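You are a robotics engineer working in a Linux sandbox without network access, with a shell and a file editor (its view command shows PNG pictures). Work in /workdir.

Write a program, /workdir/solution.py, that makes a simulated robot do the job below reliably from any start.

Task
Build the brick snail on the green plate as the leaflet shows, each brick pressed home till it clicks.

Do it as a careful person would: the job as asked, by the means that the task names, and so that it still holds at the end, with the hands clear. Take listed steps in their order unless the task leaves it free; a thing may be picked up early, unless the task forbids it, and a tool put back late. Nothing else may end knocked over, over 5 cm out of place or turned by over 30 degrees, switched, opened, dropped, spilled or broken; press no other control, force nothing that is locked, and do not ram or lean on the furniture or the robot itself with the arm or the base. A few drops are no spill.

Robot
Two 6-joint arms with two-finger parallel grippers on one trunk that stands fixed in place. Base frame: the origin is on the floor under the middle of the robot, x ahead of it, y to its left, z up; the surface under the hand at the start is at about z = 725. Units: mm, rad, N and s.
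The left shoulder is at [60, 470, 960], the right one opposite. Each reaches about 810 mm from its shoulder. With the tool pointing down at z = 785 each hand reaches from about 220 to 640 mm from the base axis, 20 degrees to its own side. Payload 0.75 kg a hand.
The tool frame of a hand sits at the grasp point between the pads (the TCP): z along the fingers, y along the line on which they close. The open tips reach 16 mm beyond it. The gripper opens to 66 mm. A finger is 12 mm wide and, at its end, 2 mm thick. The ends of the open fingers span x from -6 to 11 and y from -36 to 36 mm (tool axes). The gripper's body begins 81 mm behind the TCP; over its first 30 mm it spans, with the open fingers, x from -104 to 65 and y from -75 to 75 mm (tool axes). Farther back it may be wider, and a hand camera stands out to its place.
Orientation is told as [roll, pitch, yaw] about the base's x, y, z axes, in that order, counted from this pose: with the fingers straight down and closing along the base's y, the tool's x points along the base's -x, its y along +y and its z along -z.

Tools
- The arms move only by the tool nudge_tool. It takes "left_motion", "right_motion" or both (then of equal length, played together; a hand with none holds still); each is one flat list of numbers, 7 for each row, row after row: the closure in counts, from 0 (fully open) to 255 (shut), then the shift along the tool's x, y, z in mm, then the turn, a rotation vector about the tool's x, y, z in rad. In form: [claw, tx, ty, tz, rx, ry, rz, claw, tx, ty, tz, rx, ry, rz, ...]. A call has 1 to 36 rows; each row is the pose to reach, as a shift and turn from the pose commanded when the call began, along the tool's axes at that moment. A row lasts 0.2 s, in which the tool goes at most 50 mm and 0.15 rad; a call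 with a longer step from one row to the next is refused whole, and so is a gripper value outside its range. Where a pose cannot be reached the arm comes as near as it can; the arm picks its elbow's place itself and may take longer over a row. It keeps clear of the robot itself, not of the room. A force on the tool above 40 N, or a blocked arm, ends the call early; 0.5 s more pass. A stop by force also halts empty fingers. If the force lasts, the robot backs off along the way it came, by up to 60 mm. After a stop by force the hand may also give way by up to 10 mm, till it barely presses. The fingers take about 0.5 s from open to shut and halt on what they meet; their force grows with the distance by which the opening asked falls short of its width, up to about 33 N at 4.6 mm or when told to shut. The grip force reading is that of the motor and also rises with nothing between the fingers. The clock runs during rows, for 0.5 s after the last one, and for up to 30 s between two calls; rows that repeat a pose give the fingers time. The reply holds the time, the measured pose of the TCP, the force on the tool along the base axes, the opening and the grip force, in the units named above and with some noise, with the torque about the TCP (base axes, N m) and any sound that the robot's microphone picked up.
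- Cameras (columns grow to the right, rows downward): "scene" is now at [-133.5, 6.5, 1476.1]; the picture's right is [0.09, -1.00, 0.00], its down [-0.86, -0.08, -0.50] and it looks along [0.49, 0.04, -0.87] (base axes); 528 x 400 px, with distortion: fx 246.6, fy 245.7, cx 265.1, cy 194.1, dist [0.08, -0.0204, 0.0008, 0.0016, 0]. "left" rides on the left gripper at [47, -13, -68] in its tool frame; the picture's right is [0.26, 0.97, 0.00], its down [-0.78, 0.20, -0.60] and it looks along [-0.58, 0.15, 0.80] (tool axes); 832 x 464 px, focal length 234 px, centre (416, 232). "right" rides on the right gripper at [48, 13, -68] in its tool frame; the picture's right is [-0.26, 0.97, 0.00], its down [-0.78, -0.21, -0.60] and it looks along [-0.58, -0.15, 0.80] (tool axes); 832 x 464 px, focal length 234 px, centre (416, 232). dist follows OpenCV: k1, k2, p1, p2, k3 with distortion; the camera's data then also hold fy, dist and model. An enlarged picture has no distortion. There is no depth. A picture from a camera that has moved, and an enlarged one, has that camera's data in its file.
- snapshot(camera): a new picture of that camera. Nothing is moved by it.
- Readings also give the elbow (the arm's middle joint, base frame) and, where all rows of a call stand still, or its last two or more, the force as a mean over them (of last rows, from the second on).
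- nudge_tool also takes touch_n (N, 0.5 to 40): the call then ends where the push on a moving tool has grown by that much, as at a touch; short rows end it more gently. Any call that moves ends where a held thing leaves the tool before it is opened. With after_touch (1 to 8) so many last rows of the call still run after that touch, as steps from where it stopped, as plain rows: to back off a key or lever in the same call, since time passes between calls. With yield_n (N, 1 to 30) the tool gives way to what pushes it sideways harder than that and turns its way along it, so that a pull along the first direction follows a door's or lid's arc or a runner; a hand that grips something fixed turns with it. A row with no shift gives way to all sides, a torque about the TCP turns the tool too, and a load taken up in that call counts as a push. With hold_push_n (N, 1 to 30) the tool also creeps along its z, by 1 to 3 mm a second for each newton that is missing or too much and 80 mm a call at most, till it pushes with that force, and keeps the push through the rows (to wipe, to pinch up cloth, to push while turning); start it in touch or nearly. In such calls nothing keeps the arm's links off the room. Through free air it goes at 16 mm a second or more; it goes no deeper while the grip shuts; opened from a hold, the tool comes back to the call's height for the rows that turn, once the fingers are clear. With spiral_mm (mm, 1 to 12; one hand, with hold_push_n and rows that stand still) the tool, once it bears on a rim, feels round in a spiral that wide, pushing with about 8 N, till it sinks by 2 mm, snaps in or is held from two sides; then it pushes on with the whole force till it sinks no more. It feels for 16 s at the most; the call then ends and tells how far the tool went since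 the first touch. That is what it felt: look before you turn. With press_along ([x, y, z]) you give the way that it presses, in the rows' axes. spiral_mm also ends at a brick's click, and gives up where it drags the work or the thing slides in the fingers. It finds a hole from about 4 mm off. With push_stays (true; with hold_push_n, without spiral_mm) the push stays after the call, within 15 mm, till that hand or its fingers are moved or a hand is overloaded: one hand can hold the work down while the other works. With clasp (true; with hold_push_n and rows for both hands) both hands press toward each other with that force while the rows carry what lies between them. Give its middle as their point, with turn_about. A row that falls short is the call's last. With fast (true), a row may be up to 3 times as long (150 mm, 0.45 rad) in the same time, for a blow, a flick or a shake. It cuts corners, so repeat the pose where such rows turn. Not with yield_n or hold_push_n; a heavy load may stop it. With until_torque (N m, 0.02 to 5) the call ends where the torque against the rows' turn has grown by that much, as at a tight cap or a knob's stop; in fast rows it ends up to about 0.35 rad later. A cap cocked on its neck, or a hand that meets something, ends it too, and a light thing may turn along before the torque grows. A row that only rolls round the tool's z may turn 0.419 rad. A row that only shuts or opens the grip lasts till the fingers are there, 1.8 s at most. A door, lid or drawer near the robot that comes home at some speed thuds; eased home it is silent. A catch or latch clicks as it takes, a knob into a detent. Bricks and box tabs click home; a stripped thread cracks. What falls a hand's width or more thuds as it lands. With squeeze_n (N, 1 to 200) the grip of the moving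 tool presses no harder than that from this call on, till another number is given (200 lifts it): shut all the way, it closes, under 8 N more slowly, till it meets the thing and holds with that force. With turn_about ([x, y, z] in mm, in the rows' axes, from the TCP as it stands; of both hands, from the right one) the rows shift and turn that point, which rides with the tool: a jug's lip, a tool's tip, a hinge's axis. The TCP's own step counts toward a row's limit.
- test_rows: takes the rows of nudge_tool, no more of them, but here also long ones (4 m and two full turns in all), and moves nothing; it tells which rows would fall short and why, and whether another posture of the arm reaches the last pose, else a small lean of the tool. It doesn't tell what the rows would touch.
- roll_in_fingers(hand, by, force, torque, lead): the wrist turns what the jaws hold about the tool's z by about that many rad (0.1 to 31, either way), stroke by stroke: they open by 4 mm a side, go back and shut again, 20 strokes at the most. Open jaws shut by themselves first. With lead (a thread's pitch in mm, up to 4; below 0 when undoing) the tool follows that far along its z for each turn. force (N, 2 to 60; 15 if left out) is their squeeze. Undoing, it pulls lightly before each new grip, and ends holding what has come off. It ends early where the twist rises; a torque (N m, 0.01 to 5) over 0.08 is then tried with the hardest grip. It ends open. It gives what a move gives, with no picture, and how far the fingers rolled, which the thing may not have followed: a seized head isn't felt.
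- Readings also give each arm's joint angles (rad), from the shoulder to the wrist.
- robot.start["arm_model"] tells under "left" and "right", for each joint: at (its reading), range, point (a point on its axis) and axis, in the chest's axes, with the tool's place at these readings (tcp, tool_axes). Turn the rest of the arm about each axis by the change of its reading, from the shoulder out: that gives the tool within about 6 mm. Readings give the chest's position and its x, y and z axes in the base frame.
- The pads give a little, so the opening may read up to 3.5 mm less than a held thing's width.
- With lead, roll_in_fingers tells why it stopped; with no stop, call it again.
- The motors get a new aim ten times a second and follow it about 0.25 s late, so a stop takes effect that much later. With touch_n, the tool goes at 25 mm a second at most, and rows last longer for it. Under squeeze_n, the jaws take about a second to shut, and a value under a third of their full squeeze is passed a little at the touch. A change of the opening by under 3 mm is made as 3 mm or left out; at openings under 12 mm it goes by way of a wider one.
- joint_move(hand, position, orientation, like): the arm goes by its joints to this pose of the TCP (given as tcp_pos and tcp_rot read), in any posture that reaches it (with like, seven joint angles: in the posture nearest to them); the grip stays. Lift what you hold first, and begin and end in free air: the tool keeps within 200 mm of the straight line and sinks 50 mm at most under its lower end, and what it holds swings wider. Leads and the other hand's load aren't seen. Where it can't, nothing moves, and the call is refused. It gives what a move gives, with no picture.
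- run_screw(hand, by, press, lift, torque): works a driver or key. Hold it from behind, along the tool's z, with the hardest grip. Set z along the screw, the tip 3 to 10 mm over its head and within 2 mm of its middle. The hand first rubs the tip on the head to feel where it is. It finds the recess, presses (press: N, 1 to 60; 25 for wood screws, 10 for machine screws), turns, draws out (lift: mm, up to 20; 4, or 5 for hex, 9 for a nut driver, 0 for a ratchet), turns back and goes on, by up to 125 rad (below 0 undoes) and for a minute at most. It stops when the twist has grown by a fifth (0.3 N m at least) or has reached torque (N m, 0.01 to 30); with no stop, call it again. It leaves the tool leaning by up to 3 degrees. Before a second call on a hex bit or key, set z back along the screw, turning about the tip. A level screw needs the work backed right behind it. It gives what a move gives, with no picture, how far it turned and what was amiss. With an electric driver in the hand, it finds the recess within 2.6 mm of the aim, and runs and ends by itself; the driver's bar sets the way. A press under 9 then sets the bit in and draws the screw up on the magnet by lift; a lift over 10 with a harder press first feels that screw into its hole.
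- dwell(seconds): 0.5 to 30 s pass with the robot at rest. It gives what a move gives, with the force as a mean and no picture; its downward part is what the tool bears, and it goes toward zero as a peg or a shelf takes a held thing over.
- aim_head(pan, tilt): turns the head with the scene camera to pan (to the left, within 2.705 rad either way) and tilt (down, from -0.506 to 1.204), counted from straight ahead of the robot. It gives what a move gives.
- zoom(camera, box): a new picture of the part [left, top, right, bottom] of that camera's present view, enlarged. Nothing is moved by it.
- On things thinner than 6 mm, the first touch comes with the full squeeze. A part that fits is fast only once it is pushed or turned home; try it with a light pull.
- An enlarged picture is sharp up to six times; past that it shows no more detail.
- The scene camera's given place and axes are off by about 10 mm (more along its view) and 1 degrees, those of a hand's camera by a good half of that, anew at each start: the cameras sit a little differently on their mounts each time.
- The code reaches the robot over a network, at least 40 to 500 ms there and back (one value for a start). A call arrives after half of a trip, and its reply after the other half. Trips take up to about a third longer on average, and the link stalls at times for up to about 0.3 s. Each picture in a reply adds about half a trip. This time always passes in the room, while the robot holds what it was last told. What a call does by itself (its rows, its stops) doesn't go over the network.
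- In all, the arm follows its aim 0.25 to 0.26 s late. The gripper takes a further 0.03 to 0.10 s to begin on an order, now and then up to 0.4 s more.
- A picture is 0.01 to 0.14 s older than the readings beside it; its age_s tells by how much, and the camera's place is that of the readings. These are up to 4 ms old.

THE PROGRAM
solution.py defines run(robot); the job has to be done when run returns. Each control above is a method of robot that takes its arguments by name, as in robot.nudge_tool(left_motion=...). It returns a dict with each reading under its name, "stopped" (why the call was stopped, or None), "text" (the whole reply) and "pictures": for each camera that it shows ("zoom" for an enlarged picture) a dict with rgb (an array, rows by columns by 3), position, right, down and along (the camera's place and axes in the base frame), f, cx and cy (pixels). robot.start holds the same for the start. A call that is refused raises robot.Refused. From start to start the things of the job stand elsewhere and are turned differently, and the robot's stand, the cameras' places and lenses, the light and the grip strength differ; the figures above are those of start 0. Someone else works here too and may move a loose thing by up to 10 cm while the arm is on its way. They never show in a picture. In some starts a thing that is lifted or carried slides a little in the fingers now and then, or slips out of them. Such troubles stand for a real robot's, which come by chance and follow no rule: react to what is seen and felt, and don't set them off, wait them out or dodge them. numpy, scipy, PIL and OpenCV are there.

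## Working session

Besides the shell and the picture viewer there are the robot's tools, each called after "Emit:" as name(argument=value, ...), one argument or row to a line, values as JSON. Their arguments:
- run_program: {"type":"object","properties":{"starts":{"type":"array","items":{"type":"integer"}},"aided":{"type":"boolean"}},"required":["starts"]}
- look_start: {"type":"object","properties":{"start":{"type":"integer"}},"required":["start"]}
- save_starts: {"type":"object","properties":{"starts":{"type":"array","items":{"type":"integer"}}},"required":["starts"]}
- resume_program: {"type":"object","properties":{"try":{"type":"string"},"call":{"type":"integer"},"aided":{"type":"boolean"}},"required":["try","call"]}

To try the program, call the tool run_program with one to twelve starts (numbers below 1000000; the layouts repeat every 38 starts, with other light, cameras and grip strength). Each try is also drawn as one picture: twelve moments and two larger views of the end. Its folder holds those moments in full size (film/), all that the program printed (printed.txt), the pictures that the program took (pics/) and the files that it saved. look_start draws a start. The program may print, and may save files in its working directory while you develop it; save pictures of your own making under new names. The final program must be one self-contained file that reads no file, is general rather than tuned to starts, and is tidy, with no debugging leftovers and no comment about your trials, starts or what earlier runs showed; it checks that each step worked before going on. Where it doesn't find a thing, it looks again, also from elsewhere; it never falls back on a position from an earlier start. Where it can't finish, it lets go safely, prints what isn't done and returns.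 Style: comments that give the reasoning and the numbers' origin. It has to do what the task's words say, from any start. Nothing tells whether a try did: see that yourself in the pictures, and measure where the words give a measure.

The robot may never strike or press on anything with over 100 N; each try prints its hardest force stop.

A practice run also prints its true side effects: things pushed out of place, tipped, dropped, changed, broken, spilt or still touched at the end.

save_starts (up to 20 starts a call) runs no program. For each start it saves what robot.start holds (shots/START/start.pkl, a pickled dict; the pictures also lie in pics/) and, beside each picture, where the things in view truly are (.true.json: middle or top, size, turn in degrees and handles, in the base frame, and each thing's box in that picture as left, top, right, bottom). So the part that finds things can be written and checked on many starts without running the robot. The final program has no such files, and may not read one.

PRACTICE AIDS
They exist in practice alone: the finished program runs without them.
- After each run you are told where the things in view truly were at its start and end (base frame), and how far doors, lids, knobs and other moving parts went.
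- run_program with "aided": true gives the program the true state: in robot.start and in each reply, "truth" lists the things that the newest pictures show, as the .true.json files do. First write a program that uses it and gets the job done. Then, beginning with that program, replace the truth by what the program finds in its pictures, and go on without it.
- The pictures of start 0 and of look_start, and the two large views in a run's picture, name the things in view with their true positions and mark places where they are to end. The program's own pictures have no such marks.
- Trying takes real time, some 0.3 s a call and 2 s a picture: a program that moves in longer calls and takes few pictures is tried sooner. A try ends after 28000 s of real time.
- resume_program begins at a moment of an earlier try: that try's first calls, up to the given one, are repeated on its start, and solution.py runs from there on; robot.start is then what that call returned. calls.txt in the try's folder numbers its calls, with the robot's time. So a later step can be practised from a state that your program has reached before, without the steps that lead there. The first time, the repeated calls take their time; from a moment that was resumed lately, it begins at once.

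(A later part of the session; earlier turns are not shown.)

```bash
cd /workdir && sed -n 1,420p dev/snail.py
```

```text
"""Build the brick snail of the leaflet on the green plate.

The scene camera finds the plate, the trays and the loose bricks. Each brick is then fetched and set under the eye
of the hand's own camera: models of the held brick and of the snail so far are fitted to the same picture, which
gives their offset to about 0.1 mm whatever the arm's readings are worth. Poses are 4x4 matrices; mm, rad and N.
"""
from collections import namedtuple
from contextlib import contextmanager, suppress
from copy import copy
from itertools import product

import cv2
import numpy as np
from scipy.optimize import least_squares
from scipy.spatial import ConvexHull
from scipy.spatial.transform import Rotation

cv2.setNumThreads(1)

# The bricks are the usual toy bricks at twice the size. GAP is the play that each side leaves to its neighbour.
PITCH, BRICK_H, PLATE_H, GAP = 16.0, 19.2, 6.4, 0.2
STUD_H, STUD_R, STUD_HOLE, SLOPE_LIP, ROUND_R, TUBE_R, WALL = 4.2, 4.7, 2.9, 7.2, 7.7, 6.5, 3.0
TABLE, TRAY_FLOOR, TRAY_RIM = 725.0, 730.0, 739.0
TIP = 16.0                                   # the fingertips lie this far beyond the TCP

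# The leaflet's steps 2 to 8, brick by brick. x runs from the middle of the 10 x 6 plate toward the snail's head.
Step = namedtuple('Step', 'kind colour x y layer turn')
STEPS = [Step('long', 'yellow', -32, 0, 0, 0), Step('long', 'yellow', 32, 0, 0, 0),
         Step('long', 'red', -16, 0, 1, 0),
         Step('slope', 'orange', -32, 0, 2, np.pi), Step('slope', 'orange', 0, 0, 2, 0),
         Step('tile', 'red', -16, 0, 3, 0),
         Step('square', 'yellow', 48, 0, 1, 0),
         Step('square', 'yellow', 48, 0, 2, 0),
         Step('round', 'black', 56, -8, 3, 0), Step('round', 'black', 56, 8, 3, 0)]


class Trouble(Exception):
    """A step didn't work; the caller clears up, looks again and has another go."""


MISHAPS = Trouble, ValueError, cv2.error     # the last two come of a fit that has lost its picture


# ---------------------------------------------------------------- geometry

FINGERS_DOWN = np.diag([-1.0, 1, -1])
UP = np.array([0, 0, 1.0])


def frame(R=np.eye(3), p=(0, 0, 0)):
    T = np.eye(4)
    T[:3, :3], T[:3, 3] = R, p
    return T


def inv(T):
    return frame(T[:3, :3].T, -T[:3, :3].T @ T[:3, 3])


def rot(w):
    return cv2.Rodrigues(np.array(w, float))[0]


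def rotvec(R):
    return Rotation.from_matrix(R).as_rotvec()


def at(x=0, y=0, z=0, yaw=0):
    return frame(rot([0, 0, yaw]), (x, y, z))


def twist(x):
    return frame(rot(x[3:]), x[:3])


def untwist(T):
    return np.r_[T[:3, 3], rotvec(T[:3, :3])]


def apply(T, P):
    return np.asarray(P, float) @ T[:3, :3].T + T[:3, 3]


def raised(T, h):
    return at(z=h) @ T


def wrap(a):
    return (a + np.pi) % (2 * np.pi) - np.pi


def bearing(v):
    return np.arctan2(v[1], v[0])


def level(T, z):
    """The pose T laid flat at the height z."""
    return at(T[0, 3], T[1, 3], z, bearing(T[:, 0]))


def tilt_of(T):
    return np.arccos(np.clip(T[2, 2], -1, 1))


def upright(T):
    return tilt_of(T) < 0.14                 # a brick with one end on a tray's rim leans by more, 0.2 rad


def pointing_down(p, yaw):
    return frame(rot([0, 0, yaw]) @ FINGERS_DOWN, p)


def lean_and_yaw(T):
    """A tool's orientation as a lean (a level rotation vector) after a turn about the vertical."""
    axis = np.array([T[1, 2], -T[0, 2], 0.0])
    size = np.linalg.norm(axis)
    lean = axis * np.arctan2(size, -T[2, 2]) / max(size, 1e-9)
    return lean, bearing((rot(-lean) @ T[:3, :3] @ FINGERS_DOWN)[:, 0])


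def outside(box, half, P):
    """How far the points P lie outside a rectangle, seen from above; below zero inside it."""
    d = np.abs(apply(inv(box), P)[..., :2]) - half
    return np.linalg.norm(np.maximum(d, 0), axis=-1) + np.minimum(d.max(-1), 0)


# ---------------------------------------------------------------- models of the things

def circle(r, z, n, centre=(0, 0)):
    """Points, tangents and outward normals of a level circle."""
    a = (np.arange(n) + 0.5) * 2 * np.pi / n
    out = np.c_[np.cos(a), np.sin(a), np.zeros(n)]
    return out * r + [*centre, z], np.cross(UP, out), out


class Shape:
    """A convex body with studs, and points along the edges that a camera can see of it.

    tubes are the places along x of those in its hollow underside, which shows when a brick has fallen over."""

    def __init__(self, corners, studs=(), tubes=(), step=1.5, ring=16, radius=None):
        self.corners, self.studs, self.radius = np.array(corners, float), np.reshape(studs, (-1, 2)), radius
        self.half, self.top = self.corners[:, :2].max(0), self.corners[:, 2].max()
        self.planes = np.unique(ConvexHull(self.corners).equations.round(5) + 0.0, axis=0)
        self.hull = np.vstack([self.corners] + [circle(STUD_R, self.top + STUD_H, 8, centre)[0] for centre in self.studs])
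        rows = []

        def add(points, tangent, face1, face2, on_stud=0):
            columns = [np.broadcast_to(v, points.shape) for v in (points, tangent, face1, face2)]
            rows.append(np.c_[np.hstack(columns), np.full(len(points), on_stud)])

        if radius:
            add(*circle(radius, self.top, 40), UP)
            add(*circle(radius, 0, 40), -UP)
            add(*circle(STUD_R, 0, ring)[:2], -UP, -UP)
        else:
            on = np.abs(self.corners @ self.planes[:, :3].T + self.planes[:, 3]) < 0.01
            for i, j in zip(*np.triu_indices(len(self.planes), 1)):
                ends, faces = self.corners[on[:, i] & on[:, j]], self.planes[[i, j], :3]
                if len(ends) == 2:
                    d = ends[1] - ends[0]
                    n = max(2, int(np.linalg.norm(d) / step))
                    points = ends[0] + np.outer((np.arange(n) + 0.5) / n, d)
                    add(points, d / np.linalg.norm(d), *faces)
                    if len(tubes) and not ends[:, 2].any():
                        add(points[2:-2] - WALL * (faces.sum(0) + UP), d / np.linalg.norm(d), -UP, -UP)
        for x, r in product(tubes, (TUBE_R, STUD_R)):
            add(*circle(r, 0, ring, (x, 0))[:2], -UP, -UP)
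        for centre in self.studs:
            add(*circle(STUD_R, self.top + STUD_H, ring, centre), UP, 1)
            add(*circle(STUD_HOLE, self.top + STUD_H, ring * 3 // 4, centre)[:2], UP, UP, 1)
        self.rows = np.vstack(rows)

    def edges(self, eye):
        """Rows of (point, tangent, 1 if on a stud) that face the eye."""
        sight = eye - self.rows[:, :3]
        sight /= np.linalg.norm(sight, axis=1)[:, None]
        facing = np.maximum((sight * self.rows[:, 6:9]).sum(1), (sight * self.rows[:, 9:12]).sum(1)) > 0.03
        e = self.rows[facing][:, [0, 1, 2, 3, 4, 5, 12]]
        if self.radius and np.hypot(*eye[:2]) > 1.5 * self.radius:
            for side in (1, -1):                          # the two lines where the sight grazes a cylinder
                a = bearing(eye) + side * np.arccos(self.radius / np.hypot(*eye[:2]))
                e = np.r_[e, [[self.radius * np.cos(a), self.radius * np.sin(a), z, 0, 0, 1, 0]
                              for z in np.arange(1, self.top, 1.5)]]
        if eye[2] < self.top + STUD_H + 1:                # from the side or from below, the body may hide its studs
            return e[(e[:, 6] == 0) | ~self.hides(eye, e[:, :3], 0)]
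        if len(self.studs):                               # from above, studs hide bits of the top's far edges
            rim = np.flatnonzero((e[:, 6] == 0) & (e[:, 2] > self.top - 0.1))
            ray = (eye - e[rim, :3]) / (eye[2] - e[rim, 2:3])
            gaps = [np.linalg.norm((e[rim, :3] + ray * h)[:, None, :2] - self.studs, axis=2).min(1)
                    for h in (0.6 * STUD_H, STUD_H)]
            e = np.delete(e, rim[np.minimum(*gaps) < STUD_R + 0.3], axis=0)
        return e

    def hides(self, eye, P, grow):
        """Which of the points P lie in or behind the body, grown by so many mm."""
        normal, offset = self.planes[:, :3], self.planes[:, 3] - grow
        a, b = P @ normal.T + offset, eye @ normal.T + offset
        with np.errstate(divide='ignore', invalid='ignore'):
            t = a / (a - b)
        enter = np.where((a > 0) & (b <= 0), t, 0).max(1)
        leave = np.where((a <= 0) & (b > 0), t, 1).min(1)
        return (enter < leave - 1e-4) & ~((a > 0) & (b > 0)).any(1)


def block(nx, ny, height, studs=True, **detail):
    x, y = nx * PITCH / 2 - GAP, ny * PITCH / 2 - GAP
    grid = [((i - (nx - 1) / 2) * PITCH, (j - (ny - 1) / 2) * PITCH) for i in range(nx) for j in range(ny)]
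    return Shape(list(product((-x, x), (-y, y), (0, height))), grid if studs else (), **detail)


def slope_brick():
    e = PITCH - GAP
    side = [(-e, 0), (e, 0), (e, SLOPE_LIP), (0, BRICK_H), (-e, BRICK_H)]
    return Shape([(x, y, z) for x, z in side for y in (-e, e)], [(-8, -8), (-8, 8)], [0])


# A shape's frame sits in the middle of its underside. The slope falls toward its +x.
SHAPES = dict(plate=block(10, 6, PLATE_H, step=2.5, ring=12), long=block(4, 2, BRICK_H, tubes=[-PITCH, 0, PITCH]),
              square=block(2, 2, BRICK_H, tubes=[0]), tile=block(2, 2, PLATE_H, studs=False, tubes=[0]), slope=slope_brick(),
              round=Shape(np.r_[circle(ROUND_R, 0, 16)[0], circle(ROUND_R, BRICK_H - GAP, 16)[0]], [(0, 0)], radius=ROUND_R))
TURN_OF_SYMMETRY = dict(long=np.pi, square=np.pi / 2, tile=np.pi / 2, slope=2 * np.pi, round=np.pi / 8)
KINDS_OF = dict(yellow=('long', 'square'), red=('long', 'tile'), orange=('slope',), black=('round',))


def turns_of(kind, step):
    """The turns about its own axis, so far apart, in which a brick looks different."""
    return np.arange(0, 0.01 if kind == 'round' else TURN_OF_SYMMETRY[kind] - 0.01, step)


def alone(kind):
    return [(SHAPES[kind], np.eye(4))]


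def resting(kind, R):
    """The pose of a brick that is turned by R and has its lowest point on the plane z = 0, under its middle."""
    middle = R @ [0, 0, SHAPES[kind].top / 2]
    return frame(R, [-middle[0], -middle[1], -(SHAPES[kind].hull @ R[2]).min()])


def seat_of(step):
    return at(step.x, step.y, PLATE_H + step.layer * BRICK_H, step.turn)


class FingerOutline:
    """The three edges of a finger that its hand's camera sees against the table (tool axes, pad at y = 0)."""

    def __init__(self, side):
        line = np.array([(11, 15.1, -14), (4.8, 1.5, TIP), (4.8, 0, TIP), (-4.8, 0, TIP), (-15.7, 3.1, -14)])
        line, rows = line * [1, side, 1], []
        for a, b, first, last, n in ((0, 1, 0.3, 0.97, 24), (2, 3, 0.08, 0.92, 16), (3, 4, 0.03, 1, 24)):
            d = line[b] - line[a]
            rows += [[*(line[a] + t * d), *(d / np.linalg.norm(d)), 0] for t in np.linspace(first, last, n)]
        self.rows = np.array(rows)

    def edges(self, eye):
        return self.rows

    def hides(self, eye, P, grow):
        return np.zeros(len(P), bool)


def finger_bulk(side):
    tip = [(x, y, TIP) for x in (-4.8, 4.8) for y in (0, 1.5)]
    root = [(-26, 6, -42), (26, 6, -42), (17, 28, -42), (-17, 28, -42)]
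    return Shape(np.array(tip + root) * [1, side, 1])


FINGER_OUTLINE = {side: FingerOutline(side) for side in (1, -1)}
FINGER_BULK = {side: finger_bulk(side) for side in (1, -1)}


# ---------------------------------------------------------------- fitting models to pictures

# X is a model's pose in the camera, score the share of its visible edge that was found in the picture:
# 0.55 to 0.9 where it lies right, under 0.4 where it doesn't.
Fit = namedtuple('Fit', 'X score')
Brick = namedtuple('Brick', 'kind colour pose score')
GOOD_FIT, FAIR_FIT = 0.45, 0.4               # the second for the plate from afar, where blur costs its studs 0.15
SURE = 0.57                                  # more than a brick's model makes of shadows or of other bricks' edges


class View:
    """A picture with its camera. blockers are (shape, pose in the camera, margin) of things in the way."""

    def __init__(self, picture):
        self.rgb, self.f = picture['rgb'], picture['f']
        self.centre = np.array([picture['cx'], picture['cy']]) - 0.5
        U, _, V = np.linalg.svd(np.c_[picture['right'], picture['down'], picture['along']])
        self.pose = frame(U @ V, picture['position'])
        self.size = np.array(self.rgb.shape[1::-1])
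        self.tone = cv2.GaussianBlur(self.rgb.astype(np.float32), (0, 0), 0.8)
        self.blockers, self.balance = [], np.ones(3, np.float32)

    def project(self, P):
        return P[..., :2] / np.maximum(P[..., 2:], 1) * self.f + self.centre

    def free(self):
        """1 where no blocker stands in the picture."""
        mask = np.ones(self.rgb.shape[:2], np.uint8)
        for shape, X, _ in self.blockers:
            hull = cv2.convexHull(np.clip(self.project(apply(X, shape.corners)), -5000, 5000).astype(np.int32))
            cv2.fillConvexPoly(mask, hull, 0)
            cv2.polylines(mask, [hull], True, 0, 7)
        return mask

    def tint(self, colour):
        return tint(self.tone * self.balance, colour)


def table_balance(rgb):
    """Gains that take out a camera's cast and exposure: they bring the bare table to a standard beige."""
    c = rgb.reshape(-1, 3).astype(np.float32)
    warmth = (c[:, 0] - c[:, 2]) / (c[:, 0] + 10)
    wood = c[(warmth > 0.22) & (warmth < 0.55) & (c[:, 0] > c[:, 1]) & (c[:, 0] > np.percentile(c[:, 0], 40))]
    return np.float32([200, 162, 120]) / np.median(wood, axis=0) if len(wood) else np.ones(3, np.float32)


def tint(c, colour):
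    """How much each pixel of a balanced picture looks like that colour, 0 to 1.

    Glare adds white light, which leaves (g - b) / (r - b) alone when it is taken of the light, the squares of the
    values: 0.45 for yellow, 0.19 for orange, 0.02 for red. The table shares its hue with yellow, but has a
    saturation of only 0.38, and more only where it lies in deep shade."""
    r, g, b = c[..., 0], c[..., 1], c[..., 2]
    saturation, hue = (r - b) / (r + 10), (g * g - b * b) / np.maximum(r * r - b * b, 1)

    def ramp(v, low, high):
        return np.clip((v - low) / (high - low), 0, 1)

    return {'yellow': lambda: ramp(saturation, 0.5, 0.64) * ramp(hue, 0.26, 0.34) * ramp(r, 40, 80),
            'orange': lambda: ramp(saturation, 0.45, 0.6) * ramp(hue, 0.06, 0.1) * ramp(hue, 0.32, 0.26) * ramp(r, 50, 110),
            'red': lambda: ramp(saturation, 0.25, 0.45) * ramp(hue, 0.1, 0.06) * ramp(r, 25, 50),
            'black': lambda: ramp(c.max(-1), 75, 45) * ramp(r - b, 55, 35),
            'green': lambda: ramp((g - r) / (g + 20), 0, 0.1),
            'wood': lambda: ramp(saturation, 0.26, 0.32) * ramp(saturation, 0.56, 0.5) * ramp(hue, 0.2, 0.3) * ramp(r, 60, 90),
            'pale': lambda: ramp(saturation, 0.28, 0.22) * ramp(r, 90, 110)}[colour]()


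def visible(view, parts, X):
    """Rows of (point, tangent, on a stud, part's number) of the parts [(shape, pose)] that the view can see."""
    eye, rows = inv(X)[:3, 3], []
    for k, (shape, A) in enumerate(parts):
        e = shape.edges(apply(inv(A), eye))
        rows.append(np.c_[apply(A, e[:, :3]), e[:, 3:6] @ A[:3, :3].T, e[:, 6], np.full(len(e), k)])
    e = np.vstack(rows)
    P = apply(X, e[:, :3])
    uv = view.project(P)
    e = e[(P[:, 2] > 15) & (uv > 3).all(1) & (uv < view.size - 4).all(1)]
    for k, (shape, A) in enumerate(parts if len(parts) > 1 else ()):
        e = e[(e[:, 7] == k) | ~shape.hides(apply(inv(A), eye), apply(inv(A), e[:, :3]), -0.05)]
    for shape, Y, margin in view.blockers:
        e = e[~shape.hides(inv(Y)[:3, 3], apply(inv(Y) @ X, e[:, :3]), margin)]
    return e


def probe(view, e, X, reach):
    """Across each edge point: where the picture has edges (px), how clear they are, and how the pose moves the point."""
    P = apply(X, e[:, :3])
    uv = view.project(P)
    along = view.project(P + 0.1 * e[:, 3:6] @ X[:3, :3].T) - uv
    along /= np.linalg.norm(along, axis=1)[:, None] + 1e-9
    across, steps = np.c_[-along[:, 1], along[:, 0]], np.arange(-reach - 2, reach + 3)
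    profile = 0
    for side in (-1, 0, 1):
        grid = ((uv + side * along)[:, None] + across[:, None] * steps[:, None]).astype(np.float32)
        profile = profile + cv2.remap(view.tone, grid, None, cv2.INTER_LINEAR, borderMode=cv2.BORDER_REPLICATE) / 3
    slope = np.linalg.norm(profile[:, 2:] - profile[:, :-2], axis=2) / 2
    before, here, after = slope[:, :-2], slope[:, 1:-1], slope[:, 2:]
    where = steps[2:-2] + np.clip(0.5 * (before - after) / np.minimum(before - 2 * here + after, -1e-9), -0.5, 0.5)
    contrast = here / (profile[:, 2:-2].mean(2) + 30)      # relative, so that edges in shade count; grain gives 0.02
    clear = np.where((here >= before) & (here > after), contrast ** 2 / (contrast ** 2 + 0.04 ** 2), 0)
    pull = (np.c_[across, -(across * P[:, :2]).sum(1) / P[:, 2]] * (view.f / P[:, 2:])) @ X[:3, :3]
    return where, clear, np.c_[pull, np.cross(e[:, :3], pull)]


def fit(view, parts, X, sigma, spreads, prior=None, studs=True):
    """Pull a model onto the picture's edges, heeding those within ever smaller spreads (mm) of its own.

    sigma tells how far the pose may leave the prior, as a shift and a turn in the model's axes."""
    prior, stiffness = X if prior is None else prior, np.diag(1 / np.square(sigma))
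    for spread in spreads:
        e = visible(view, parts, X)
        e = e if studs else e[e[:, 6] == 0]
        if len(e) < 12:
            return Fit(X, 0.0)
        px = max(0.6, spread * view.f / np.median(apply(X, e[:, :3])[:, 2]))
        where, clear, J = probe(view, e, X, int(np.ceil(2.5 * px)) + 1)
        x, off = np.zeros(6), untwist(inv(prior) @ X)
        for _ in range(5):
            weight = clear * np.exp(-0.5 * ((where - (J @ x)[:, None]) / px) ** 2)
            total = weight.sum(1)
            trusted = J.T * total / (total + 0.15) / (4 * px) ** 2    # neighbouring points err together, hence the 4
            aim = (weight * where).sum(1) / (total + 1e-9)
            x = np.linalg.solve(trusted @ J + stiffness, trusted @ aim - stiffness @ off)
        X = X @ twist(x)
    return Fit(X, float(weight.max(1).mean()))


def search(view, parts, X, reach, yaws, colour=None, blur=1.2):
    """The best places, best first, for a model that is slid (mm) and turned in its own level plane.

    The picture is laid out on the plane of the first part's top, where sliding the model only shifts its pattern."""
    corners, eye = apply(parts[0][1], parts[0][0].corners), inv(X)[:3, 3]
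    top = corners[:, 2].max()
    if eye[2] < top + 10:
        return []
    radius = max(np.linalg.norm(apply(A, shape.corners)[:, :2], axis=1).max() for shape, A in parts)
    scale = float(np.clip(view.f / np.linalg.norm(eye), 0.8, 1.6 / blur))
    m = int((radius + 6 + min(25 * np.hypot(*eye[:2]) / (eye[2] - top), 60)) * scale)
    n = m + int(reach * scale)
    plane = np.array([[1 / scale, 0, -n / scale], [0, 1 / scale, -n / scale], [0, 0, top], [0, 0, 1]])
    to_picture = np.array([[view.f, 0, view.centre[0]], [0, view.f, view.centre[1]], [0, 0, 1]]) @ (X @ plane)[:3]

    def laid_out(image, border=cv2.BORDER_CONSTANT):
        return cv2.warpPerspective(image, to_picture, (2 * n + 1,) * 2, borderMode=border,
                                   flags=cv2.INTER_LINEAR | cv2.WARP_INVERSE_MAP)

    def onto_plane(P):
        return (eye + (P - eye) * ((top - eye[2]) / (P[:, 2:] - eye[2])))[:, :2] * scale + m
```

```bash
cd /workdir && sed -n 420,900p dev/snail.py
```

```text
        return (eye + (P - eye) * ((top - eye[2]) / (P[:, 2:] - eye[2])))[:, :2] * scale + m

    # Edges are told by twice their angle, so that it doesn't matter which side is the brighter one.
    tone = cv2.GaussianBlur(np.log(laid_out(view.tone, cv2.BORDER_REPLICATE) + 30), (0, 0), 0.6)
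    free = cv2.erode(laid_out(view.free()), np.ones((3, 3), np.uint8)).astype(np.float32)
    gx, gy = (cv2.Sobel(tone, -1, *d, ksize=3, scale=1 / 8) for d in ((1, 0), (0, 1)))
    xx, yy, xy = (gx * gx).sum(2), (gy * gy).sum(2), (gx * gy).sum(2)
    field = np.dstack([xx - yy, 2 * xy]) * (free / (xx + yy + 0.04 ** 2))[..., None]
    field = cv2.GaussianBlur(field, (0, 0), 0.6 * blur * scale)
    coloured = None if colour is None else (2 * laid_out(view.tint(colour)) - 1) * free
    found = []
    for yaw in yaws:
        Z = at(yaw=yaw)
        e = visible(view, parts, X @ Z)
        if len(e) < 12:
            continue
        P = apply(Z, e[:, :3])
        uv = onto_plane(P)
        angle = 2 * bearing((onto_plane(P + 0.1 * e[:, 3:6] @ Z[:3, :3].T) - uv).T)
        column, row = np.clip(uv.round().astype(int), 0, 2 * m).T
        pattern = np.zeros((2 * m + 1, 2 * m + 1, 2), np.float32)
        np.add.at(pattern, (row, column), -np.c_[np.cos(angle), np.sin(angle)] / len(e))
        score = cv2.matchTemplate(field, pattern, cv2.TM_CCORR)
        if colour:                                   # the colour within the outline and none in 4 mm around it
            body = np.zeros(pattern.shape[:2], np.uint8)
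            cv2.fillConvexPoly(body, cv2.convexHull(onto_plane(apply(Z, corners)).round().astype(np.int32)), 1)
            rim = cv2.dilate(body, np.ones((2 * int(4 * scale) + 1,) * 2, np.uint8)) - body
            contrast = (body / body.sum() - rim / max(rim.sum(), 1)).astype(np.float32)
            score += 0.25 * cv2.matchTemplate(coloured, contrast, cv2.TM_CCORR)
        _, best, _, spot = cv2.minMaxLoc(score)
        found.append(Fit(X @ at(*(np.array(spot) - (n - m)) / scale, 0, yaw), best))
    return sorted(found, key=lambda f: -f.score)


def find_mount(view, stated, width):
    """Where a hand's camera truly sits in the tool's frame, from the outlines of its two fingers."""
    parts = [(FINGER_OUTLINE[side], at(y=side * width / 2)) for side in (1, -1)]
    tone, grey = view.tone, view.rgb.max(2).astype(np.float32)
    dark = 200 * np.clip(grey / np.percentile(grey, 75), 0.2, 0.65)     # first only black against not black
    view.tone, view.blockers = cv2.GaussianBlur(np.dstack([dark] * 3), (0, 0), 0.8), []
    rough = fit(view, parts, inv(stated), [15, 15, 15, 0.003, 0.003, 0.003], (8, 6, 4, 2, 1, 0.5, 0.3))
    view.tone = tone
    fine = fit(view, parts, rough.X, [15, 15, 15, 0.01, 0.01, 0.01], (0.4, 0.3, 0.3), prior=inv(stated))
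    return inv(fine.X), fine.score


def best_of(fits):
    return max(fits, key=lambda f: f.score, default=Fit(np.eye(4), 0.0))


def count_studs(view, parts, X):
    """The model moved to the right row of studs, and how many studs' worth of green the picture shows on it there.

    Edges match nearly as well a row or two further on, but then green is left outside the plate's outline, or warm
    colour (table, bricks) gets inside it. Glare and blocked spots count for neither; in doubt the model stays."""
    x, y = np.meshgrid(np.arange(-126, 127, 4.0), np.arange(-78, 79, 4.0))            # 16 samples to a stud
    P = np.c_[x.ravel(), y.ravel(), np.full(x.size, PLATE_H)]
    uv = view.project(apply(X, P)).round().astype(int)
    seen = (apply(X, P)[:, 2] > 15) & (uv >= 0).all(1) & (uv < view.size).all(1)
    P, (column, row), eye = P[seen], uv[seen].T, inv(X)[:3, 3]
    r, g, _ = (view.tone[row, column] * view.balance).T
    lead = (g - r) / (g + r + 20)                                                       # -0.1 for the table
    green = np.sign(lead) * np.clip((np.abs(lead) - 0.02) / 0.05, 0, 1) * view.free()[row, column] / 16

    def shown(move):
        bare = outside(move, SHAPES['plate'].half, P) < 0
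        for shape, A in parts[1:]:
            bare[bare] = ~shape.hides(apply(inv(move @ A), eye), apply(inv(move @ A), P[bare]), 0)
        return green[bare].sum()

    moves = [at(i * PITCH, j * PITCH) for i in range(-3, 4) for j in range(-2, 3)]
    move = max(moves, key=lambda move: shown(move) - 0.6 * np.abs(move[:2, 3]).sum() / PITCH)
    return X @ move, shown(move)


def find_snail(view, parts, X, reach, yaws):
    """Search for the plate with what is built on it. A fit to less than five studs' worth of green is worth less."""
    sigma, starts, fits = [10, 10, 10, 0.07, 0.07, 0.07], [X], []
    for rough in search(view, parts, X, reach, yaws, 'green', blur=1.5)[:2]:
        starts += [rough.X, fit(view, parts, rough.X, sigma, (4, 3, 2, 1), studs=False).X]
    for start in starts:
        found = fit(view, parts, start, sigma, (2, 1.5, 1, 1))
        for _ in range(2):
            counted, green = count_studs(view, parts, found.X)
            found = fit(view, parts, counted, sigma, (1, 0.5, 0.3, 0.3))
        fits.append(Fit(found.X, found.score * min(green / 5, 1)))
    return best_of(fits)


# ---------------------------------------------------------------- finding things on the table

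TABLE_AREA = (170, -620), (720, 620)          # all of the table that the arms can reach
LOOSELY = [10, 10, 10, 0.15, 0.15, 0.15]      # sigma for a brick that may lie at any tilt
LARGEST_PATCH = 6000                          # mm^2: twice what a 2 x 4 brick covers in a slanting view


def disc(diameter):
    return cv2.getStructuringElement(cv2.MORPH_ELLIPSE, (diameter, diameter))


class Overhead:
    """Views laid out on a level plane at one pixel to the mm: columns along the base's x, rows along its y."""

    def __init__(self, views, low, high, z):
        self.views, self.low, self.z = views, np.array(low, float), z
        x, y = np.meshgrid(np.arange(low[0], high[0]), np.arange(low[1], high[1]))
        points = np.dstack([x, y, np.full(x.shape, z)])
        self.tone, self.seen = np.zeros(points.shape, np.float32), np.zeros(x.shape, np.uint8)
        self.source, inset = np.zeros(x.shape, int), np.zeros(x.shape)
        for k, view in enumerate(views):
            uv = view.project(apply(inv(view.pose), points)).astype(np.float32)
            margin = np.minimum(uv, view.size - 1 - uv).min(2)
            take = margin > inset
            self.tone[take] = (cv2.remap(view.tone, uv, None, cv2.INTER_LINEAR) * view.balance)[take]
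            self.seen[take] = cv2.remap(view.free(), uv, None, cv2.INTER_NEAREST)[take]
            self.source[take], inset[take] = k, margin[take]

    def mask(self, colour):
        tone = self.tone
        if colour in KINDS_OF:
            # Glare can bleach a brick to the table's beige. An island of colour in a grey tray is a brick all the
            # same, so there most of the white is taken out.
            warm = (tone[..., 0] - tone[..., 2] > 0.3 * (tone[..., 0] + 10)).astype(np.uint8)
            _, label, stats, _ = cv2.connectedComponentsWithStats(cv2.morphologyEx(warm, cv2.MORPH_OPEN, disc(7)))
            island = (stats[label, cv2.CC_STAT_AREA] < LARGEST_PATCH) & (colour != 'black')
            tone = tone - 0.6 * (island * tone.min(2))[..., None]
        return (tint(tone, colour) > 0.5).astype(np.uint8) * self.seen

    def patches(self, colour, least, most):
        """Outlines (base x, y) of the patches of a colour with an area within bounds, the largest first."""
        mask = self.mask(colour)
        if colour != 'black':                        # glare may leave only the studs coloured
            mask = cv2.morphologyEx(mask, cv2.MORPH_CLOSE, disc(9))
        mask = cv2.morphologyEx(mask, cv2.MORPH_OPEN, disc(9))             # lines of shade are thinner
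        outlines = cv2.findContours(mask, cv2.RETR_EXTERNAL, cv2.CHAIN_APPROX_NONE)[0]
        outlines = sorted((o for o in outlines if least < cv2.contourArea(o) < most), key=cv2.contourArea, reverse=True)
        return [(o[:, 0] + self.low).astype(np.float32) for o in outlines]

    def room(self, colour):
        """For each point, how far (mm) a surface of this colour stays bare around it."""
        bare = cv2.morphologyEx(self.mask(colour), cv2.MORPH_CLOSE, disc(3))
        return cv2.distanceTransform(bare, cv2.DIST_L2, 5)

    def view_of(self, p):
        column, row = np.clip(p[:2] - self.low, 0, np.array(self.seen.shape[::-1]) - 1).astype(int)
        return self.views[self.source[row, column]]


def rectangle(outline, z):
    """The pose of the smallest rectangle round an outline, its x along the longer side."""
    centre, size, angle = cv2.minAreaRect(outline)
    return at(*centre, z, np.radians(angle + 90 * (size[1] > size[0])))


def overlap(view, kind, X, outline, z):
    """Area of intersection over area of union, of a brick's silhouette and a patch laid out at the height z."""
    eye, P = view.pose[:3, 3], apply(view.pose @ X, SHAPES[kind].hull)
    silhouette = cv2.convexHull((eye + (P - eye) * (z - eye[2]) / (P[:, 2:] - eye[2]))[:, :2].astype(np.float32))
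    patch = cv2.convexHull(outline)
    both = cv2.intersectConvexConvex(silhouette, patch)[0]
    return both / (cv2.contourArea(silhouette) + cv2.contourArea(patch) - both)


def search_brick(view, kind, colour, pose, reach, yaws):
    """The two best poses in the camera for a brick that is slid on the level and turned about the vertical."""
    place = at(*pose[:3, 3])
    A = inv(place) @ pose
    return [Fit(f.X @ A, f.score) for f in search(view, [(SHAPES[kind], A)], inv(view.pose) @ place, reach, yaws, colour)[:2]]


def match_brick(view, kind, colour, pose, reach, yaws):
    """A brick of this kind near a pose: its pose in the camera and score."""
    sigma = [8, 8, 4, 0.02, 0.02, 0.1] if upright(pose) else LOOSELY
    return best_of(fit(view, alone(kind), rough.X, sigma, (1.5, 1, 0.7, 0.5, 0.3, 0.25))
                   for rough in search_brick(view, kind, colour, pose, reach, yaws))


def match_fallen(view, kind, colour, place):
    """The likeliest fits for a brick that leans or has fallen over. It is sought at eight tilts toward each side."""
    tilts = product(turns_of(kind, np.pi / 2), np.arange(1, 9) * np.pi / 8)
    poses = [place @ resting(kind, rot([tilt, 0, 0]) @ rot([0, 0, side])) for side, tilt in tilts]
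    view = copy(view)
    view.blockers = view.blockers[:2]            # only the fingers: it may lie on the snail
    rough = [f for pose in poses for f in search_brick(view, kind, colour, pose, 35, np.arange(48) * np.pi / 24)]
    return [fit(view, alone(kind), f.X, LOOSELY, (2.5, 2, 1.5, 1, 0.7, 0.5, 0.3, 0.25))
            for f in sorted(rough, key=lambda f: -f.score)[:12]]


def seen_at(view, X):
    """A brick's pose in the base frame. One that stands upright is known to be level."""
    pose = view.pose @ X
    return level(pose, pose[2, 3]) if upright(pose) else pose


def plainly_seen(view, brick):
    """On the snail a model may fit the edges of the bricks under it, so it must show some of its own colour too."""
    corners = view.project(apply(inv(view.pose) @ brick.pose, SHAPES[brick.kind].corners)).astype(np.int32)
    body = cv2.fillConvexPoly(np.zeros(view.rgb.shape[:2], np.uint8), cv2.convexHull(corners), 1)
    return brick.score > SURE and cv2.mean(view.tint(brick.colour), body)[0] > 0.15


def either_way_up(view, brick):
    """A block's underside has the outline of its top. Where it is the underside that shows, its model fits by 0.85 or
    more, else by 0.65 at most."""
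    X, top = inv(view.pose) @ brick.pose, SHAPES[brick.kind].top
    if brick.kind in ('slope', 'round') or inv(X)[2, 3] < top + 15:
        return brick
    found = fit(view, alone(brick.kind), X @ twist([0, 0, top, np.pi, 0, 0]), LOOSELY, (2, 1.5, 1, 0.7, 0.5, 0.3, 0.25))
    return brick._replace(pose=view.pose @ found.X, score=found.score) if found.score > 0.75 else brick


def find_plate(views, parts, last):
    """The plate's pose among the green patches, or None.

    Bricks can cut its green into pieces, which tell its turn only to a quarter. The last pose tells head from tail."""
    above, found = Overhead(views, *TABLE_AREA, TABLE + PLATE_H), []
    boxes = [rectangle(outline, TABLE) for outline in above.patches('green', 2000, 30000)]
    if last is not None:
        turned = [box @ at(yaw=k * np.pi / 2) for box, k in product(boxes, range(4))]
        boxes = [level(last, TABLE)] + [box for box in turned if box[:3, 0] @ last[:3, 0] > 0]
    for box in boxes:
        view = above.view_of(box[:3, 3])
        f = find_snail(view, parts, inv(view.pose) @ box, 20 if len(parts) == 1 else 45, np.radians([-4, 0, 4]))
        found.append(Fit(view.pose @ f.X, f.score))
    return best_of(found).X if best_of(found).score > FAIR_FIT else None


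def explain(above, outline, colour, fallen):
    """The brick that explains a patch best, if any. If no upright one does so well, it may be a fallen one of that kind."""
    place, view = at(*outline.mean(0), (TABLE + TRAY_FLOOR) / 2), above.view_of(outline.mean(0))

    def guess(kind, f):
        return Brick(kind, colour, seen_at(view, f.X), (f.score + overlap(view, kind, f.X, outline, above.z)) / 2 if f.score else 0)

    best = best_of(guess(kind, match_brick(view, kind, colour, place, 22, turns_of(kind, np.pi / 24))) for kind in KINDS_OF[colour])
    if fallen and best.score < 0.72:             # close by, an upright brick scores 0.75 or more
        fits = match_fallen(view, fallen, colour, place)
        best = best_of([best] + [guess(fallen, f._replace(score=f.score - 0.05)) for f in fits if f.score])
    return [best] * (best.score > 0)


def find_bricks(above, colours, plate, fallen=None, near=(0, 0)):
    """The bricks of these colours in the views. Near one point, a fallen one of some kind is looked for too."""
    printed = [cv2.convexHull(o) for o in above.patches('green', 500, np.inf)       # the leaflet's pictures
               if outside(plate, SHAPES['plate'].half, [*o.mean(0), TABLE]) > 30]
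    found = []
    for colour in colours:
        for outline in above.patches(colour, 100, 900 if colour == 'black' else LARGEST_PATCH):
            centre = outline.mean(0)
            if all(cv2.pointPolygonTest(hull, centre.tolist(), True) < -3 for hull in printed):
                found += explain(above, outline, colour, np.linalg.norm(centre - near) < 60 and fallen)
    return found


# ---------------------------------------------------------------- the arms

JOINTS = [0, 1, 3, 4, 5, 6]                  # the third of the seven readings is no joint
WRIST = 200.0                                # from the TCP back to the wrist's centre
REACH = 592.0                                # from shoulder to wrist: 606 with a straight elbow, which has no give left
OPEN = 65.8

# Friction and weight keep a joint off its command: these are reading minus command after a move up the joint's scale
# and after one down it. STIFFNESS (N mm / rad) is the torque that the readings show for each rad of that lag.
LAG = np.array([[-2, -6, -7, -5, -1, -1], [2.5, 36, 0, 0, 5, 3]]) * 1e-3
STIFFNESS = np.array([200, 235, 350, 50, 90, 15]) * 1e3
USUAL_OFFSET = np.array([0.025, 0.015, 0.025, 0.04, 0.04, 0.06])       # the tool lies 2 to 6 degrees off its readings

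# A held brick, with its pose in the tool's frame: as last seen, and as last measured in an enlarged view.
Load = namedtuple('Load', 'kind colour pose measured')


class Arm:
    """One arm with its hand and camera. q is what the joints read, cmd what they are told, q + offset where they are."""

    def __init__(self, rig, name):
        self.rig, self.name, start = rig, name, rig.robot.start
        model, chest = start['arm_model'][name], frame(np.transpose(start['chest axes']), start['chest position'])
        self.zero, self.points = np.array(model['at'])[JOINTS], apply(chest, model['point'])[JOINTS]
        self.axes = np.array(model['axis'])[JOINTS] @ chest[:3, :3].T
        self.axes /= np.linalg.norm(self.axes, axis=1)[:, None]
        self.tool = chest @ frame(Rotation.from_matrix(np.transpose(model['tool_axes'])).as_matrix(), model['tcp'])
        self.shoulder = self.points[1]
        self.offset, self.sights, self.failures = np.zeros(6), [], []
        self.claw, self.load, self.parked = 0, None, False
        self.read(start)
        self.cmd, self.balance = self.q, np.ones(3, np.float32)
        self.mount = self.stated_mount = inv(self.fk(self.q)) @ View(start['pictures'][name]).pose

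    def read(self, reply):
        R = Rotation.from_euler('xyz', reply[self.name + '_tcp_rot']).as_matrix() @ FINGERS_DOWN
        self.q = self.ik(frame(R, reply[self.name + '_tcp_pos']), np.array(reply[self.name + '_joint angles'])[JOINTS])
        self.width, self.force = reply[self.name + '_gripper_width'], reply[self.name + '_wrist_force'][2]

    def chain(self, q):
        """The tool's pose and its Jacobian."""
        T, axes, points = np.eye(4), [], []
        for axis, point, angle in zip(self.axes, self.points, q - self.zero):
            axes.append(T[:3, :3] @ axis)
            points.append(apply(T, point))
            R = rot(axis * angle)
            T = T @ frame(R, point - R @ point)
        T = T @ self.tool
        return T, np.c_[np.cross(axes, T[:3, 3] - points), axes].T

    def fk(self, q):
        return self.chain(q)[0]

    def ik(self, goal, q):
        weight = np.array([1, 1, 1, WRIST, WRIST, WRIST])
        for _ in range(40):
            T, J = self.chain(q)
            error, J = weight * np.r_[goal[:3, 3] - T[:3, 3], rotvec(goal[:3, :3] @ T[:3, :3].T)], weight[:, None] * J
            if np.linalg.norm(error) < 0.005:
                break
            step = np.linalg.solve(J.T @ J + np.eye(6), J.T @ error)
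            q = q + step * min(1, 0.4 / np.abs(step).max())
        return q

    @property
    def pose(self):
        return self.fk(self.q + self.offset)

    def stretch(self, T):
        """From the shoulder to the wrist, with the tool at T."""
        return T[:3, 3] - WRIST * T[:3, 2] - self.shoulder

    def strain(self, T):
        """How awkward a pose is: 0 at ease, about 4 at the end of the reach or of the last joint's range."""
        stretch = self.stretch(T)
        reach, roll = np.linalg.norm(stretch), abs(wrap(lean_and_yaw(T)[1] - bearing(stretch)))
        if not 200 < reach < REACH or roll > 2.75:               # the last joint ends at 3.05
            return np.inf
        return (max(reach - 540, 0) / 25) ** 2 + (max(roll - 2.15, 0) / 0.3) ** 2

    def within_reach(self, T):
        """The pose T, drawn level toward the shoulder if it lies too far out."""
        stretch = self.stretch(T)
        most = np.sqrt(max((REACH + 4) ** 2 - stretch[2] ** 2, 1))
        return at(*stretch[:2] * min(most / np.linalg.norm(stretch[:2]) - 1, 0)) @ T

    def line(self, A, B, step=40.0):
        """Poses on the straight way from A to B. The hand turns the way round that the last joint's range allows."""
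        (lean_a, yaw_a), (lean_b, yaw_b) = lean_and_yaw(A), lean_and_yaw(B)
        yaw_a, yaw_b = (out + wrap(yaw - out) for yaw, out in ((yaw_a, bearing(self.stretch(A))), (yaw_b, bearing(self.stretch(B)))))
        way, turn = B[:3, 3] - A[:3, 3], np.hypot(yaw_b - yaw_a, np.linalg.norm(lean_b - lean_a))
        n = int(max(np.linalg.norm(way) / step, turn / 0.135)) + 1
        return [frame(rot(lean_a + (lean_b - lean_a) * t) @ rot([0, 0, yaw_a + (yaw_b - yaw_a) * t]) @ FINGERS_DOWN,
                      A[:3, 3] + way * t) for t in np.arange(1, n + 1) / n]

    def rows(self, origin, aims):
        return [round(float(v), 6) for T in aims for v in (self.claw, *untwist(inv(origin) @ T))]

    def play(self, aims, pressing=False):
        """Command these poses in turn. Only a press may be stopped by force."""
        origin, queue = self.fk(self.cmd), []
        for a, b in zip([origin] + aims, aims):                   # a row may go 50 mm and 0.15 rad
            d = untwist(inv(a) @ b)
            n = int(max(np.linalg.norm(d[:3]) / 48, np.linalg.norm(d[3:]) / 0.145)) + 1
            queue += [a @ twist(d * i / n) for i in range(1, n + 1)]
        self.parked = False
        while queue:
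            batch, queue = queue[:21], queue[21:]                 # 21 rows stay within half a turn
            reply = self.rig.call('nudge_tool', **{self.name + '_motion': self.rows(origin, batch)})
            if reply['stopped']:
                self.cmd = self.q
                if not pressing or 'force' not in reply['stopped']:
                    raise Trouble(reply['stopped'])
                break
            for origin in batch:
                self.cmd = self.ik(origin, self.cmd)
        if self.load and not self.holds():
            raise Trouble('the brick has left the fingers')

    def go(self, *goals, step=40.0):
        """Move through free air by way of these poses, with each joint's lag made up for."""
        path = [T for A, B in zip((self.pose,) + goals, goals) for T in self.line(A, B, step)]
        path[-1:] = self.line(([self.pose] + path)[-2], path[-1], 20.0)        # ease off, or the joints overshoot
        self.cmd = self.q - np.clip(self.q - self.cmd, LAG[0] - 0.007, LAG[1] + 0.007)   # the robot may have given way
        q, cmd, aims = self.q, self.cmd, []
        for T in path:
            wanted = self.ik(self.within_reach(T), q + self.offset) - self.offset
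            moves = np.abs(wanted - q) > 0.001
            cmd = np.where(moves, wanted - np.where(wanted > q, *LAG), cmd)
            q = np.where(moves, wanted, q)
            aims.append(self.fk(cmd))
        self.play(aims)

    def shift(self, way):
        """A short step without any turn, which the robot follows more exactly than one that turns."""
        here = self.q + self.offset
        there = self.fk(self.cmd + self.ik(at(*way) @ self.pose, here) - here)
        aim = self.fk(self.cmd)
        n = int(np.linalg.norm(way) / 4) + 1
        self.play([at(*(there[:3, 3] - aim[:3, 3]) * i / n) @ aim for i in range(1, n + 1)])

    def push(self, force, point):
        """Bring the force read on the tool to this value, pressing straight down at a point.

        A command that simply lies lower would also push sideways, as the joints aren't equally soft, and drag the
        plate. So each joint is wound up by just the torque that it has to bear."""
        T, J = self.chain(self.q + self.offset)
        lever = (J[:3].T + np.cross(J[3:].T, point - T[:3, 3]))[:, 2]
        wind = -lever * (force - self.force) / STIFFNESS
        self.play([self.fk(self.cmd + wind * t) for t in (0.5, 1)], pressing=True)

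    def grip(self, opening):
        claw = int(np.clip(round(255 * (1 - opening / OPEN)), 0, 255))
        if claw != self.claw:
            self.claw = claw
            self.play([self.fk(self.cmd)])

    def holds(self):
        return self.width > 4                                     # even a single stud is 9 mm wide

    def clear_of_body(self, T, spare):
        """Whether the robot would let the tool come down to T, with so many mm to spare toward its platform."""
        if T[0, 3] > 310 and T[2, 2] < -0.9:                      # the platform ends at about x = 160
            return True
        q, aims = self.q + self.offset, []
        for pose in self.line(self.pose, raised(T, 90))[::-3][::-1] + [T, at(-spare, 0, -spare) @ T]:
            q = self.ik(self.within_reach(pose), q)
            aims.append(self.fk(q - self.offset))
        reply = self.rig.call('test_rows', **{self.name + '_motion': self.rows(self.fk(self.cmd), aims)})
        return 'fall short' not in reply['text']

    @contextmanager
    def attempt(self, T):
        try:
            yield
        except Trouble:
            self.failures.append(T)
            raise

    def doubt(self, T):
        """The cost of a pose like those at which this arm has failed before."""
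        return 8 * sum(np.linalg.norm(untwist(inv(failed) @ T) / [30, 30, 30, 0.15, 0.15, 0.3]) < 1 for failed in self.failures)

    def look(self, centre=None, radius=None):
        """The hand camera's view, enlarged round a point if one is given."""
        box = None
        if centre is not None:
            picture = self.rig.robot.start['pictures'][self.name]
            middle, p = np.array([picture['cx'], picture['cy']]), apply(inv(self.pose @ self.mount), centre)
            half = middle * min(radius * picture['f'] / p[2] / middle[1], 1)
            spot = np.clip(p[:2] / p[2] * picture['f'] + middle, half, 2 * middle - half)
            box = np.r_[spot - half, spot + half]
        view = self.rig.picture(self.name, box)
        self.q = self.ik(view.pose @ inv(self.stated_mount), self.q)
        view.pose, view.balance = self.pose @ self.mount, self.balance
        view.blockers = [(FINGER_BULK[side], inv(self.mount) @ at(y=side * self.width / 2), 1.5) for side in (1, -1)]
        return view

    def learn(self, X):
        """Correct the offsets that tilt and lift the tool by a sight of the plate, which lies flat on the table."""
        self.sights.append((self.q, self.mount @ X))

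        def errors(middle):
            offset = np.r_[self.offset[0], middle, self.offset[5]]
            plates = np.array([self.fk(q + offset) @ Y for q, Y in self.sights[-5:]])
            return np.r_[plates[:, :2, 2].ravel() / 0.005, (plates[:, 2, 3] - TABLE) / 1.5, offset / USUAL_OFFSET]

        self.offset[1:5] = least_squares(errors, self.offset[1:5], x_scale=0.02).x


class Rig:
    """The robot: keeps both arms' readings up to date and counts the bricks that it has heard click home."""

    def __init__(self, robot):
        self.robot, self.home = robot, 0
        self.arms = [Arm(self, 'left'), Arm(self, 'right')]

    def call(self, control, **arguments):
        try:
            reply = getattr(self.robot, control)(**arguments)
        except self.robot.Refused as refusal:
            raise Trouble(f'{control} was refused: {refusal}') from None
        if 'left_tcp_pos' in reply:
            for arm in self.arms:
                arm.read(reply)
        heard = ' '.join(line for line in reply['text'].splitlines() if line.startswith('heard'))
        self.home += heard.count('click') - heard.count('pop')    # a brick that is pried loose pops
```

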